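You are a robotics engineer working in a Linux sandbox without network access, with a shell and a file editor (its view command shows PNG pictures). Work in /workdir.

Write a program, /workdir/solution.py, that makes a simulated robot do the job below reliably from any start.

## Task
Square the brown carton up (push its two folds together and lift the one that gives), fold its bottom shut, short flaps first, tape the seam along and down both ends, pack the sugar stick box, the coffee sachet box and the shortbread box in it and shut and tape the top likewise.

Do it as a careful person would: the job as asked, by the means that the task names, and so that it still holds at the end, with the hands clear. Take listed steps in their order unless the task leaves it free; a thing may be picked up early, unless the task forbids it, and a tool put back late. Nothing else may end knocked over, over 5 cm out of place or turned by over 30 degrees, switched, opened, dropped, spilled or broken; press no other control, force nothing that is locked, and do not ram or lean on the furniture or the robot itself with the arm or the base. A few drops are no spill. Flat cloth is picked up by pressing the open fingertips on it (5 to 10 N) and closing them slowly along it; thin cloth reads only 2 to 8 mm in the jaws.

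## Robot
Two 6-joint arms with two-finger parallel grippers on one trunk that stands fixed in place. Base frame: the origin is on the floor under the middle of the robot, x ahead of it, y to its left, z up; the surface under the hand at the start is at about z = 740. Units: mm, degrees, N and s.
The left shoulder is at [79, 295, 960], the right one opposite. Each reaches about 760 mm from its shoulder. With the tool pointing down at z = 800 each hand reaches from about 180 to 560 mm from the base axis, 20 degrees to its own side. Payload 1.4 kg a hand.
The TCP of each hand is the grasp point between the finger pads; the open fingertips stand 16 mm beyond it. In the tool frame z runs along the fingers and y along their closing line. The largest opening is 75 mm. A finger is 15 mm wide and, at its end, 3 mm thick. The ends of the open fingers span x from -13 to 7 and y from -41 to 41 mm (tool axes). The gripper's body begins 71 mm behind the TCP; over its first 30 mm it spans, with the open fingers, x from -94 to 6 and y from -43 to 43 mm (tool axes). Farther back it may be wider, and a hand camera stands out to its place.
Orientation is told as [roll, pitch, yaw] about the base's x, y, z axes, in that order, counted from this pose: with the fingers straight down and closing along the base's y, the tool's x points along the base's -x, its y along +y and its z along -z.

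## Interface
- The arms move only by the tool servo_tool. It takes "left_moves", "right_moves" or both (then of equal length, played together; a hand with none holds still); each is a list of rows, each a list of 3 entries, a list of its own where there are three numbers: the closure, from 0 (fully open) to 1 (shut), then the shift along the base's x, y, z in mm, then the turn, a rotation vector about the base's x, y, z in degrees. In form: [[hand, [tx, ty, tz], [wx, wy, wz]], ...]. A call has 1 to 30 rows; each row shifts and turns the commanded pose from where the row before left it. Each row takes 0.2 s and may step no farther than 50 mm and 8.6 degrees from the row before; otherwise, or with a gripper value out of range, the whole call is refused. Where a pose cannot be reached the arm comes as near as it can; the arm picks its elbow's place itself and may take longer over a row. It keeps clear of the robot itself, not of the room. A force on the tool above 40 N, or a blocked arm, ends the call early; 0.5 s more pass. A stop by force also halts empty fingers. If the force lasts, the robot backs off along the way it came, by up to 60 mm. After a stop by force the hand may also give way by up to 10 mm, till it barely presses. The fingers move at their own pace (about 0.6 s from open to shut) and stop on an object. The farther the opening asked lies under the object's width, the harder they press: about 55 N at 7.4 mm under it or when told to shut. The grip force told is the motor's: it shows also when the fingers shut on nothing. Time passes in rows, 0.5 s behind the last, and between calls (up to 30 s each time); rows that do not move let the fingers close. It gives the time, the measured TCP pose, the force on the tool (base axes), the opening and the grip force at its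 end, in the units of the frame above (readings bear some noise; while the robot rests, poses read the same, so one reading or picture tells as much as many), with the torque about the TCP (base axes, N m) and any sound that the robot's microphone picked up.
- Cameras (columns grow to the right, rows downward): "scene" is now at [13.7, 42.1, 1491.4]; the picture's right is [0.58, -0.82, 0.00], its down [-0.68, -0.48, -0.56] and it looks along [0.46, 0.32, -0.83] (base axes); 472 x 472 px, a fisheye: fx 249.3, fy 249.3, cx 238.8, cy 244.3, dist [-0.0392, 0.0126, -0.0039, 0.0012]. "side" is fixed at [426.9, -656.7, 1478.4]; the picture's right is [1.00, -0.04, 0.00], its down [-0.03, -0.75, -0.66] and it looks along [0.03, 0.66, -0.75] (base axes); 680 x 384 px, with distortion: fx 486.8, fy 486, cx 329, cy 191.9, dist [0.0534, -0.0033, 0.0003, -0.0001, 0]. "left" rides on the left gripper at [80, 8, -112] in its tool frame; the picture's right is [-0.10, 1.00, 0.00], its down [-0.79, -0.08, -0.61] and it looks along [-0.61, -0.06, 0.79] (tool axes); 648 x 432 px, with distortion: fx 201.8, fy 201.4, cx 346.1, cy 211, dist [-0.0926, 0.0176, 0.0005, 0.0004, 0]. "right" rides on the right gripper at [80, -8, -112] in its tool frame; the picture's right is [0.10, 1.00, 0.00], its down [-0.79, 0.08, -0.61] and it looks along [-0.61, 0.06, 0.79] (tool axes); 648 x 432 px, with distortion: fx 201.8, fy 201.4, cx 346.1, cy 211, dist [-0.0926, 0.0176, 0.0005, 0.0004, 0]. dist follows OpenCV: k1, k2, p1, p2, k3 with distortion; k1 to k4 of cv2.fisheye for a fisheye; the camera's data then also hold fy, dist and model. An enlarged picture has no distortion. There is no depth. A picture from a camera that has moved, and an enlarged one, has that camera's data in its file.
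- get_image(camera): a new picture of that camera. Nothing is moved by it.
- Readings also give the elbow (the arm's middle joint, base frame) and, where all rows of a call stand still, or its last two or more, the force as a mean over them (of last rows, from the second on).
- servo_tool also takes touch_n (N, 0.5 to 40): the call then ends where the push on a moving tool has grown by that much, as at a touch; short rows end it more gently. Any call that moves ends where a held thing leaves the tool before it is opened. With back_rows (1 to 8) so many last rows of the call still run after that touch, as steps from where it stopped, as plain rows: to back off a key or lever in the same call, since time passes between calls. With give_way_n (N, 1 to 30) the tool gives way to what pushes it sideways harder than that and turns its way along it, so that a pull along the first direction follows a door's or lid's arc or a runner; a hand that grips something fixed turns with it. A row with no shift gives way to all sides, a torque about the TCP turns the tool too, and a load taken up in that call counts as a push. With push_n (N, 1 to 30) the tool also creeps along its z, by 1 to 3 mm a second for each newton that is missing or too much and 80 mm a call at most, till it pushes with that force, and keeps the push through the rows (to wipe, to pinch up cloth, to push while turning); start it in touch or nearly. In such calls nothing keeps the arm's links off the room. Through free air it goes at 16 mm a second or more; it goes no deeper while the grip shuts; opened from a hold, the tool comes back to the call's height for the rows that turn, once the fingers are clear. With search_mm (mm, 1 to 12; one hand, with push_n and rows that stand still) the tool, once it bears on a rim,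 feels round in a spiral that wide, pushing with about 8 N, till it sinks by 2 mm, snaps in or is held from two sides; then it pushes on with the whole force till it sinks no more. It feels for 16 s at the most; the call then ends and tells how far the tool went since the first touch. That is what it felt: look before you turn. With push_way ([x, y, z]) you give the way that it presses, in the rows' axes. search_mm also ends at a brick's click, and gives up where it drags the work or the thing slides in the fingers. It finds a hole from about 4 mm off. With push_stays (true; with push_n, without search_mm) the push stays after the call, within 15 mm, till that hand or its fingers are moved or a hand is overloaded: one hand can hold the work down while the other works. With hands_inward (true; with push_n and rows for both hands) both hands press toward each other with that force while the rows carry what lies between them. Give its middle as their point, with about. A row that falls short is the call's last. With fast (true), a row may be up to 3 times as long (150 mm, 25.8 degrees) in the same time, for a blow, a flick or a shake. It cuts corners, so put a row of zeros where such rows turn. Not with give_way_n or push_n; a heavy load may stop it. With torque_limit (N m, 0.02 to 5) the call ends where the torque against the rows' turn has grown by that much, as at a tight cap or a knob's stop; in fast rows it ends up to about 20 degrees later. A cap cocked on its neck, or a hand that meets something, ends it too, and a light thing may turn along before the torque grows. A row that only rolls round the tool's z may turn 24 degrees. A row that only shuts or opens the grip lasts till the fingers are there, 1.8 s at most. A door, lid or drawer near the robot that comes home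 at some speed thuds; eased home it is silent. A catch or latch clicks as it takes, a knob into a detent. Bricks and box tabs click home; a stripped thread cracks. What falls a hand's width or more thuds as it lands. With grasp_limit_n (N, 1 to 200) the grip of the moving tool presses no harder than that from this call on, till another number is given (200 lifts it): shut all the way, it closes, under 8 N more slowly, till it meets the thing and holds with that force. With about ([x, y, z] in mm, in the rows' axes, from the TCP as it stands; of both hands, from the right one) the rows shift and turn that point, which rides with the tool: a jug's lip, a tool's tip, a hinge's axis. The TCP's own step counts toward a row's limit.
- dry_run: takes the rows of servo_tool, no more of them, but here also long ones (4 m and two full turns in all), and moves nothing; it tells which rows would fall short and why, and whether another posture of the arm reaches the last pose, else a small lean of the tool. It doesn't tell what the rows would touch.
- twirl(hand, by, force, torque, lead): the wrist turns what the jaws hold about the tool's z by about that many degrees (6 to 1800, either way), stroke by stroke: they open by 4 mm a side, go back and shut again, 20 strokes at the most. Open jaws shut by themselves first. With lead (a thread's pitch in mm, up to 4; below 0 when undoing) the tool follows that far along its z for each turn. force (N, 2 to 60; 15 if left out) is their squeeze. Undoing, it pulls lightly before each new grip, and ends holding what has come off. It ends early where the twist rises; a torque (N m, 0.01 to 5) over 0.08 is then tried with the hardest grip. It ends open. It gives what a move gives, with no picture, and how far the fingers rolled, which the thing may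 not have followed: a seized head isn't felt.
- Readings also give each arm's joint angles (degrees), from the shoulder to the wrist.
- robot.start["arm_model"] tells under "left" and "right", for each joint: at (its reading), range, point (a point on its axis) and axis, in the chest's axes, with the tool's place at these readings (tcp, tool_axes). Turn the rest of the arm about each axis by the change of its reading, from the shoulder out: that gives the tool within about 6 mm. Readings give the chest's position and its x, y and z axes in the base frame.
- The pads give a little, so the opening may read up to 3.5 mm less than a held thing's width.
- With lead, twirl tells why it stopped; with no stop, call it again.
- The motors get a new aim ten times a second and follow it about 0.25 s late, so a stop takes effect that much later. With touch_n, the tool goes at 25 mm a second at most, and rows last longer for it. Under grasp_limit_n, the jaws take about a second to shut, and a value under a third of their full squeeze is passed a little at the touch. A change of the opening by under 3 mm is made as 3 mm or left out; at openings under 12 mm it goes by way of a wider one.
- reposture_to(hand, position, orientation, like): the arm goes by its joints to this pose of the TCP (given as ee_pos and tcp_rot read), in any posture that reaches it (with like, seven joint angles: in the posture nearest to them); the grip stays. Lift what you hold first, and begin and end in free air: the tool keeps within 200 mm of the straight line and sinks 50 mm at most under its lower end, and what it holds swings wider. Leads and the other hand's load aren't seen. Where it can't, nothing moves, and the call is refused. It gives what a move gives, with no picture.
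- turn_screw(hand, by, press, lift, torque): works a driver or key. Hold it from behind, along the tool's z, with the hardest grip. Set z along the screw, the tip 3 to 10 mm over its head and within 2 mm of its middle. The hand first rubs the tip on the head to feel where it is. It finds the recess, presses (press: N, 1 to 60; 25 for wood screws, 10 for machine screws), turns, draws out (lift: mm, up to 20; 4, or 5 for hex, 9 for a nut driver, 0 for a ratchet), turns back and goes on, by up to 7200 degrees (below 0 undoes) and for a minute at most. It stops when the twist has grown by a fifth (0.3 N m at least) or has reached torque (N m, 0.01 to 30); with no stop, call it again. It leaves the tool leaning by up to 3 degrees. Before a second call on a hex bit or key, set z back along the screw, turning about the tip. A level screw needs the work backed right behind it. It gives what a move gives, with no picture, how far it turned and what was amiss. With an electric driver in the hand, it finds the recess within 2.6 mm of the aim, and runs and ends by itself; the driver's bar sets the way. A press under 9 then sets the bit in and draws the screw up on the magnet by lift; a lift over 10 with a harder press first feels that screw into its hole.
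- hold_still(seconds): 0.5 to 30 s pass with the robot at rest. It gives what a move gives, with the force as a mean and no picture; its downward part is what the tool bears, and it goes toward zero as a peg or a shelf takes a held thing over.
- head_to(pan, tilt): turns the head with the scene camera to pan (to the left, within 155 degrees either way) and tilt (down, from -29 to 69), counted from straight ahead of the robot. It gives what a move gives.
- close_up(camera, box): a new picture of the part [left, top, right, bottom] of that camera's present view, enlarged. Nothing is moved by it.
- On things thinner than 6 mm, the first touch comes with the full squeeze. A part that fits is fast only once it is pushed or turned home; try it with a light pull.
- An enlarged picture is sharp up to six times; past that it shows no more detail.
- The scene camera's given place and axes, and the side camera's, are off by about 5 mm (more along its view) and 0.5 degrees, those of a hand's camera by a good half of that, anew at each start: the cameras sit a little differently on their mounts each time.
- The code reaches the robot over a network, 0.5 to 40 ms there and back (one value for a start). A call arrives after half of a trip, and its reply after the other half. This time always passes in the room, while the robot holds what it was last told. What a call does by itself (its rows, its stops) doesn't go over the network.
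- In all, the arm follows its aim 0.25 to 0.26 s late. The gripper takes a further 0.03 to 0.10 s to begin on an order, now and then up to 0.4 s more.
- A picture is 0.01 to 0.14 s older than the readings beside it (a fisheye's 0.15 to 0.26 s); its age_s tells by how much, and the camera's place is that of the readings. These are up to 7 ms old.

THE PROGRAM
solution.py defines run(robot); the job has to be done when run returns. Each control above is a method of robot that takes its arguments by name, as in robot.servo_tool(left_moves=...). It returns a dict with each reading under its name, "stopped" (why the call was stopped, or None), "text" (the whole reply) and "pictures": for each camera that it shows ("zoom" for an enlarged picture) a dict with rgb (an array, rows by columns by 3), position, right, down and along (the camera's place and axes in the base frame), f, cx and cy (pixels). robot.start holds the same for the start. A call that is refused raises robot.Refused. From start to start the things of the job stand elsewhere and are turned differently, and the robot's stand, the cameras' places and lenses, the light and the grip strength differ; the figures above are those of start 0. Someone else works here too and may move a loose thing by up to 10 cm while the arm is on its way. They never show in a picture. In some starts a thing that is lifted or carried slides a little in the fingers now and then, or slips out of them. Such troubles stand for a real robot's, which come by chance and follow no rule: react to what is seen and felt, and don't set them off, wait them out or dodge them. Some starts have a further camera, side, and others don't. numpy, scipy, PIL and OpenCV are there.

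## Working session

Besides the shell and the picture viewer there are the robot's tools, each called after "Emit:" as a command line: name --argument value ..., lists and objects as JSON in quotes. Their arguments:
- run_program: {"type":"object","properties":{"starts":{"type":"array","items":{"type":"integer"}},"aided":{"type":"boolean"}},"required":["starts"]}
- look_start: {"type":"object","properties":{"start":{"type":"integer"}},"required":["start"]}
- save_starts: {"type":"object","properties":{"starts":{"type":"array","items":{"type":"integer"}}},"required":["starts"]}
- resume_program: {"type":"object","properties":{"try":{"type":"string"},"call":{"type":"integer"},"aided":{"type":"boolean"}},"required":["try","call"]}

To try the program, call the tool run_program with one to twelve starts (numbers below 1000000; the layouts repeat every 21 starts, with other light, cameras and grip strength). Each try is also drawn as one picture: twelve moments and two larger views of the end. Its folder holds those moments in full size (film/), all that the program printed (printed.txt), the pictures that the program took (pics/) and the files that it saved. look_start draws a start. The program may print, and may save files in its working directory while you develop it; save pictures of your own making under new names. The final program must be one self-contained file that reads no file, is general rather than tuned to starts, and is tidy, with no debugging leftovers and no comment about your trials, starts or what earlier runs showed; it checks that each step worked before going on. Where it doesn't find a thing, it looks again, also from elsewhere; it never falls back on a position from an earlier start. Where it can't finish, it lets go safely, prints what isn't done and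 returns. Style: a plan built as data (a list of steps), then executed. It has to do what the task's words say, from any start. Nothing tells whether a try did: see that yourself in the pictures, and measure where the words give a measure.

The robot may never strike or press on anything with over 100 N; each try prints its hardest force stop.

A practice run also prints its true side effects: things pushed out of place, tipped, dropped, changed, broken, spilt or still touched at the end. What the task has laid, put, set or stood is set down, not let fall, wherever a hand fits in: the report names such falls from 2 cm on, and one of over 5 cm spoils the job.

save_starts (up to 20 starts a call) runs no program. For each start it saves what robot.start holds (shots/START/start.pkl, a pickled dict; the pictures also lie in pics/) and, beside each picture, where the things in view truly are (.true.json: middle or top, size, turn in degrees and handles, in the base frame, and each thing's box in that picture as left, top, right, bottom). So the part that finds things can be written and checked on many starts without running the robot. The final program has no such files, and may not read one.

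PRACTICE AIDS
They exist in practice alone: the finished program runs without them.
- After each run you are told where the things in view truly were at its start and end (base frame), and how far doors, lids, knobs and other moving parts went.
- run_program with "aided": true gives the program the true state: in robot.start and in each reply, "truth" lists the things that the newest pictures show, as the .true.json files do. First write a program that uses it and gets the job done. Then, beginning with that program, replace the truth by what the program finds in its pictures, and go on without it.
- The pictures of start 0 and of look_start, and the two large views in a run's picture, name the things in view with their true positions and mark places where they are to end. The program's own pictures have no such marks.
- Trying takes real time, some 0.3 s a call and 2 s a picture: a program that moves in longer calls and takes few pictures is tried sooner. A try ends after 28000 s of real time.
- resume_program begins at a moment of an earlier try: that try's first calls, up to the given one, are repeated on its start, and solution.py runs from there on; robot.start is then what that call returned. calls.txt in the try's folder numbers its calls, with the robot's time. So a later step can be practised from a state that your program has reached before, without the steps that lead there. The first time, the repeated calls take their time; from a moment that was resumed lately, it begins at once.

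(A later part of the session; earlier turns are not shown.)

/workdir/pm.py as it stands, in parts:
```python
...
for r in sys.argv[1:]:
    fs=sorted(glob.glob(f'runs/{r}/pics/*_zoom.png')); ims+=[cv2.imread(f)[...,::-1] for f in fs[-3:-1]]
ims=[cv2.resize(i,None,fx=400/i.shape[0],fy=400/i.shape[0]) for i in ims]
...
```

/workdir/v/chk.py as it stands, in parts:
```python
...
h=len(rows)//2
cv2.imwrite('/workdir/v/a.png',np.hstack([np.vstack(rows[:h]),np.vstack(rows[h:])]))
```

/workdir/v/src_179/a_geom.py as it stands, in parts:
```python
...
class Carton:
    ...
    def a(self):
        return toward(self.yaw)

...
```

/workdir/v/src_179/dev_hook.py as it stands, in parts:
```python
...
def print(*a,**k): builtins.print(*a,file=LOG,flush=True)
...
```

View /workdir/runs/179_start175/film.png

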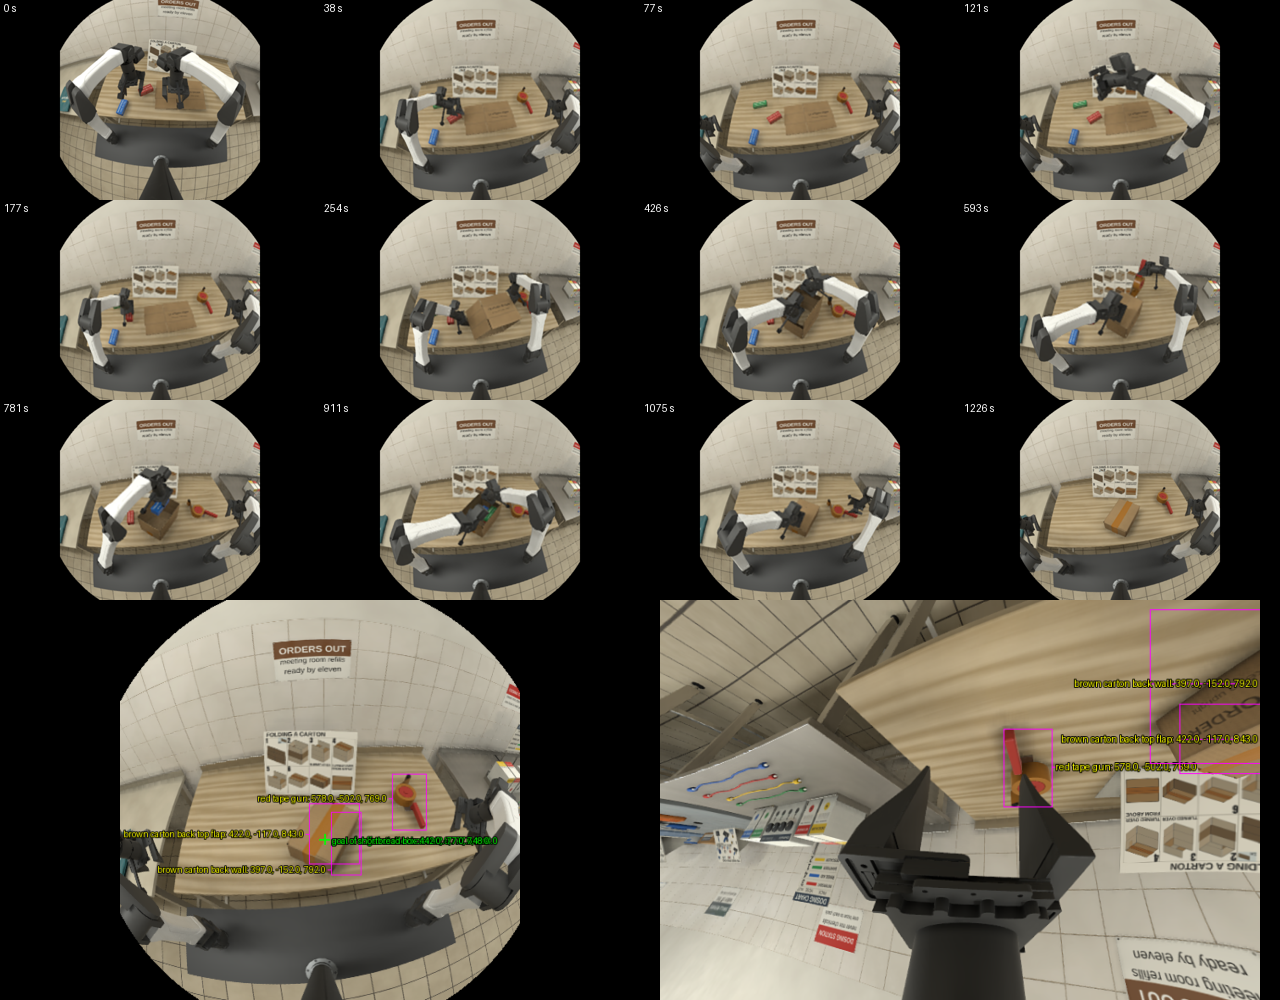

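```bash
cd /workdir && cat > v/packed.py <<'EOF'
import sys,glob,cv2,numpy as np
tiles=[]
for d in sorted(glob.glob('/workdir/runs/179*')):
    fs=sorted(glob.glob(d+'/pics/*_zoom.png'),key=lambda f:int(f.split('/')[-1].split('_')[0]))
    best=None
    n=len(fs)
    for f in fs[int(n*.72):]:
        im=cv2.imread(f); h=cv2.cvtColor(im,cv2.COLOR_BGR2HSV); H,S,V=[h[...,i].astype(int) for i in range(3)]
        g=(H>45)&(H<90)&(S>80)&(V>30); b=(H>98)&(H<125)&(S>70)&(V>30)
        if g.sum()>150 and b.sum()>50:
            cg=np.argwhere(g).mean(0); cb=np.argwhere(b).mean(0)
            if np.linalg.norm(cg-cb)<.25*im.shape[1]:
                best=(f,im)
                k=int(f.split('/')[-1].split('_')[0])
                tiles_last=(f,im)
                if g.sum()>400 and b.sum()>400: good=(f,im)
    f,im=good
    t=cv2.resize(im,(380,380),interpolation=cv2.INTER_AREA); cv2.putText(t,d.split('/')[-1]+' '+f.split('/')[-1],(3,14),0,.5,(0,255,255),1); tiles.append(t)
cv2.imwrite('/workdir/v/a.png',np.vstack([np.hstack(tiles[:5]),np.hstack(tiles[5:10])]))
EOF
python3 v/packed.py; for d in runs/179*; do echo "== $d"; cat $d/printed.txt; done
```

```text
== runs/179_start138
Could not fold the left bottom flap: stopped in row 2 (left hand): the arm was blocked (arm near the other arm); the commanded pose is now the measured one.
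Could not fold the left top flap: stopped in row 3 (left hand): the arm was blocked (arm near the other arm); the commanded pose is now the measured one.
The carton is packed and taped.
== runs/179_start139
The carton is packed and taped.
== runs/179_start146
The carton is packed and taped.
== runs/179_start147
The carton is packed and taped.
== runs/179_start150
The carton is packed and taped.
== runs/179_start161
The carton is packed and taped.
== runs/179_start173
The carton is packed and taped.
== runs/179_start175
The carton is packed and taped.
== runs/179_start177
The carton is packed and taped.
== runs/179_start185
The carton is packed and taped.
```

View /workdir/v/a.png

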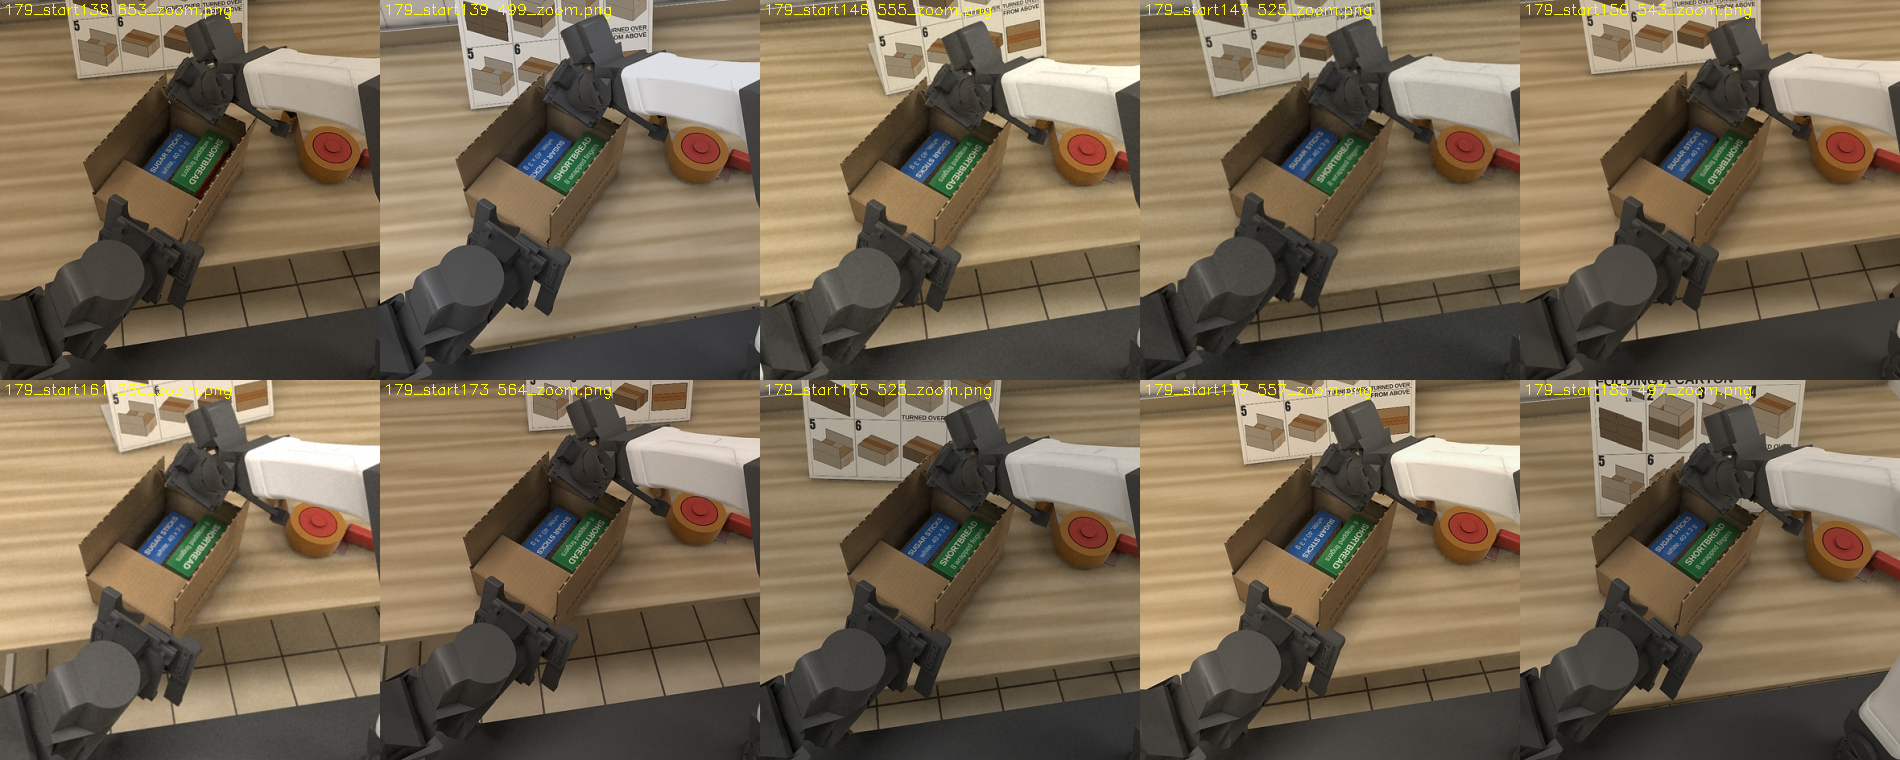

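```bash
cd /workdir && cat > v/packed2.py <<'EOF'
import glob,cv2,numpy as np
tiles=[]
for d in sorted(glob.glob('/workdir/runs/179*')):
    fs=sorted(glob.glob(d+'/pics/*_zoom.png'),key=lambda f:int(f.split('/')[-1].split('_')[0]))
    good=None
    for f in fs[int(len(fs)*.62):]:
        im=cv2.imread(f); h=cv2.cvtColor(im,cv2.COLOR_BGR2HSV); H,S,V=[h[...,i].astype(int) for i in range(3)]
        hh,ww=H.shape; m=np.zeros_like(H,bool); m[int(hh*.25):int(hh*.75),int(ww*.25):int(ww*.72)]=True
        r=((H<5)|(H>172))&(S>120)&(V>25)&m; b=(H>98)&(H<125)&(S>70)&(V>30)&m
        if r.sum()>500 and b.sum()>500: good=(f,im)
    if good is None: print('none',d); tiles.append(np.zeros((380,380,3),np.uint8)); continue
    f,im=good
    t=cv2.resize(im,(380,380),interpolation=cv2.INTER_AREA); cv2.putText(t,d.split('/')[-1]+' '+f.split('/')[-1],(3,14),0,.5,(0,255,255),1); tiles.append(t)
cv2.imwrite('/workdir/v/a.png',np.vstack([np.hstack(tiles[:5]),np.hstack(tiles[5:10])]))
EOF
python3 v/packed2.py; python3 -m py_compile solution.py && echo compiles; grep -nE "truth|open\(|imwrite|imread|pickle|np\.(load|save)|TODO|DEBUG|trial|start [0-9]|runs/" solution.py; grep -nE "^(import|from) " solution.py; grep -n "print(" solution.py; for d in runs/179*; do cmp -s $d/solution.py solution.py && echo -n "same "; done; echo; sed -n '/^PLAN/,$p' solution.py
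```

```text
compiles
2:import re
3:from collections import Counter
4:from collections.abc import Callable
5:from contextlib import suppress
6:from dataclasses import dataclass, field, replace
7:from functools import cache, cached_property, partial
8:from itertools import product
10:import cv2
11:import numpy as np
12:from scipy.linalg import block_diag
13:from scipy.optimize import least_squares, minimize
14:from scipy.spatial.transform import Rotation
2206:            print(f'Could not {step.name}: {trouble}.')
2210:                print('Not done:', ', '.join(step.name for step in dict.fromkeys(steps)) + '.')
2213:    print('The carton is packed and taped.')
same same same same same same same same same same 
PLAN = [
    Step('look round', Job.survey),
    *[Step(f'calibrate the {side} hand', partial(Job.calibrate_hand, side=side)) for side in POSTURES],
    *CLEARING,
    Step('square the carton up', Job.square_up, CLEARING),
    Step('stand the carton bottom up', Job.stand_up),
    *shutting('bottom'),
    TIPPING,
    Step('stand the carton top up', Job.stand_up, [TIPPING]),
    *[Step(f'pack the {name}', partial(Job.pack, name=name)) for name in GOODS],
    *shutting('top'),
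    Step('put the tape gun back', Job.put_gun_back),
]
TRIES = 5


def run(robot):
    job, steps, troubles = Job(robot), list(PLAN), Counter()
    while steps:
        step = steps[0]
        try:
            step.action(job)
            del steps[0]
        except Trouble as trouble:
            print(f'Could not {step.name}: {trouble}.')
            job.let_go()
            troubles[step] += 1
            if troubles[step] == TRIES:
                print('Not done:', ', '.join(step.name for step in dict.fromkeys(steps)) + '.')
                return
            steps[:0] = step.lead_up
    print('The carton is packed and taped.')
```

View /workdir/v/a.png

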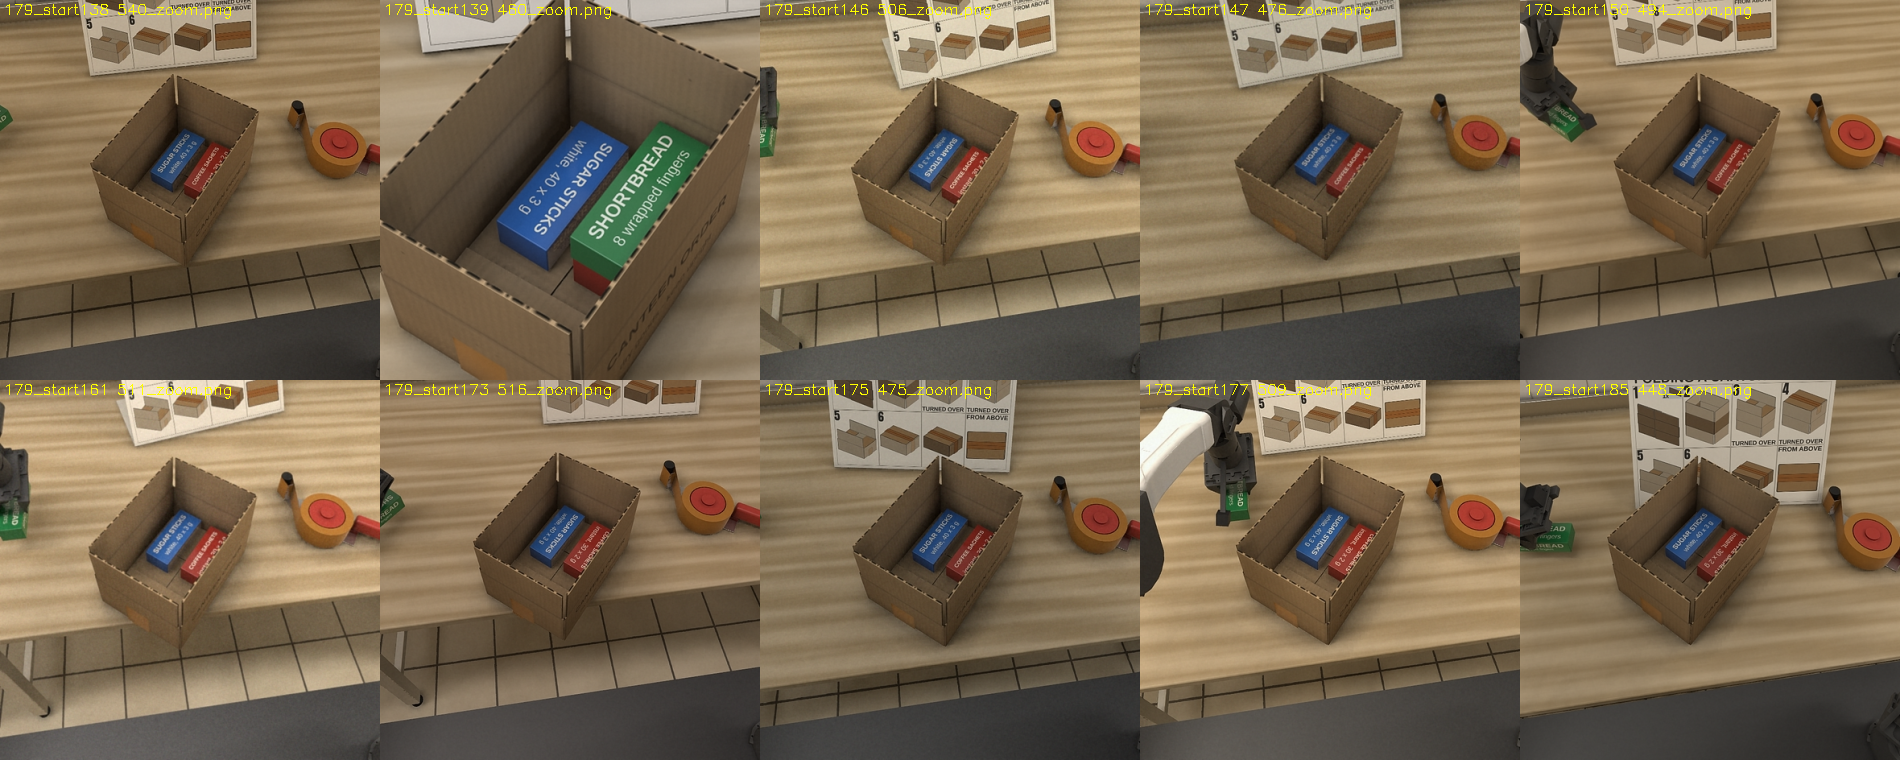

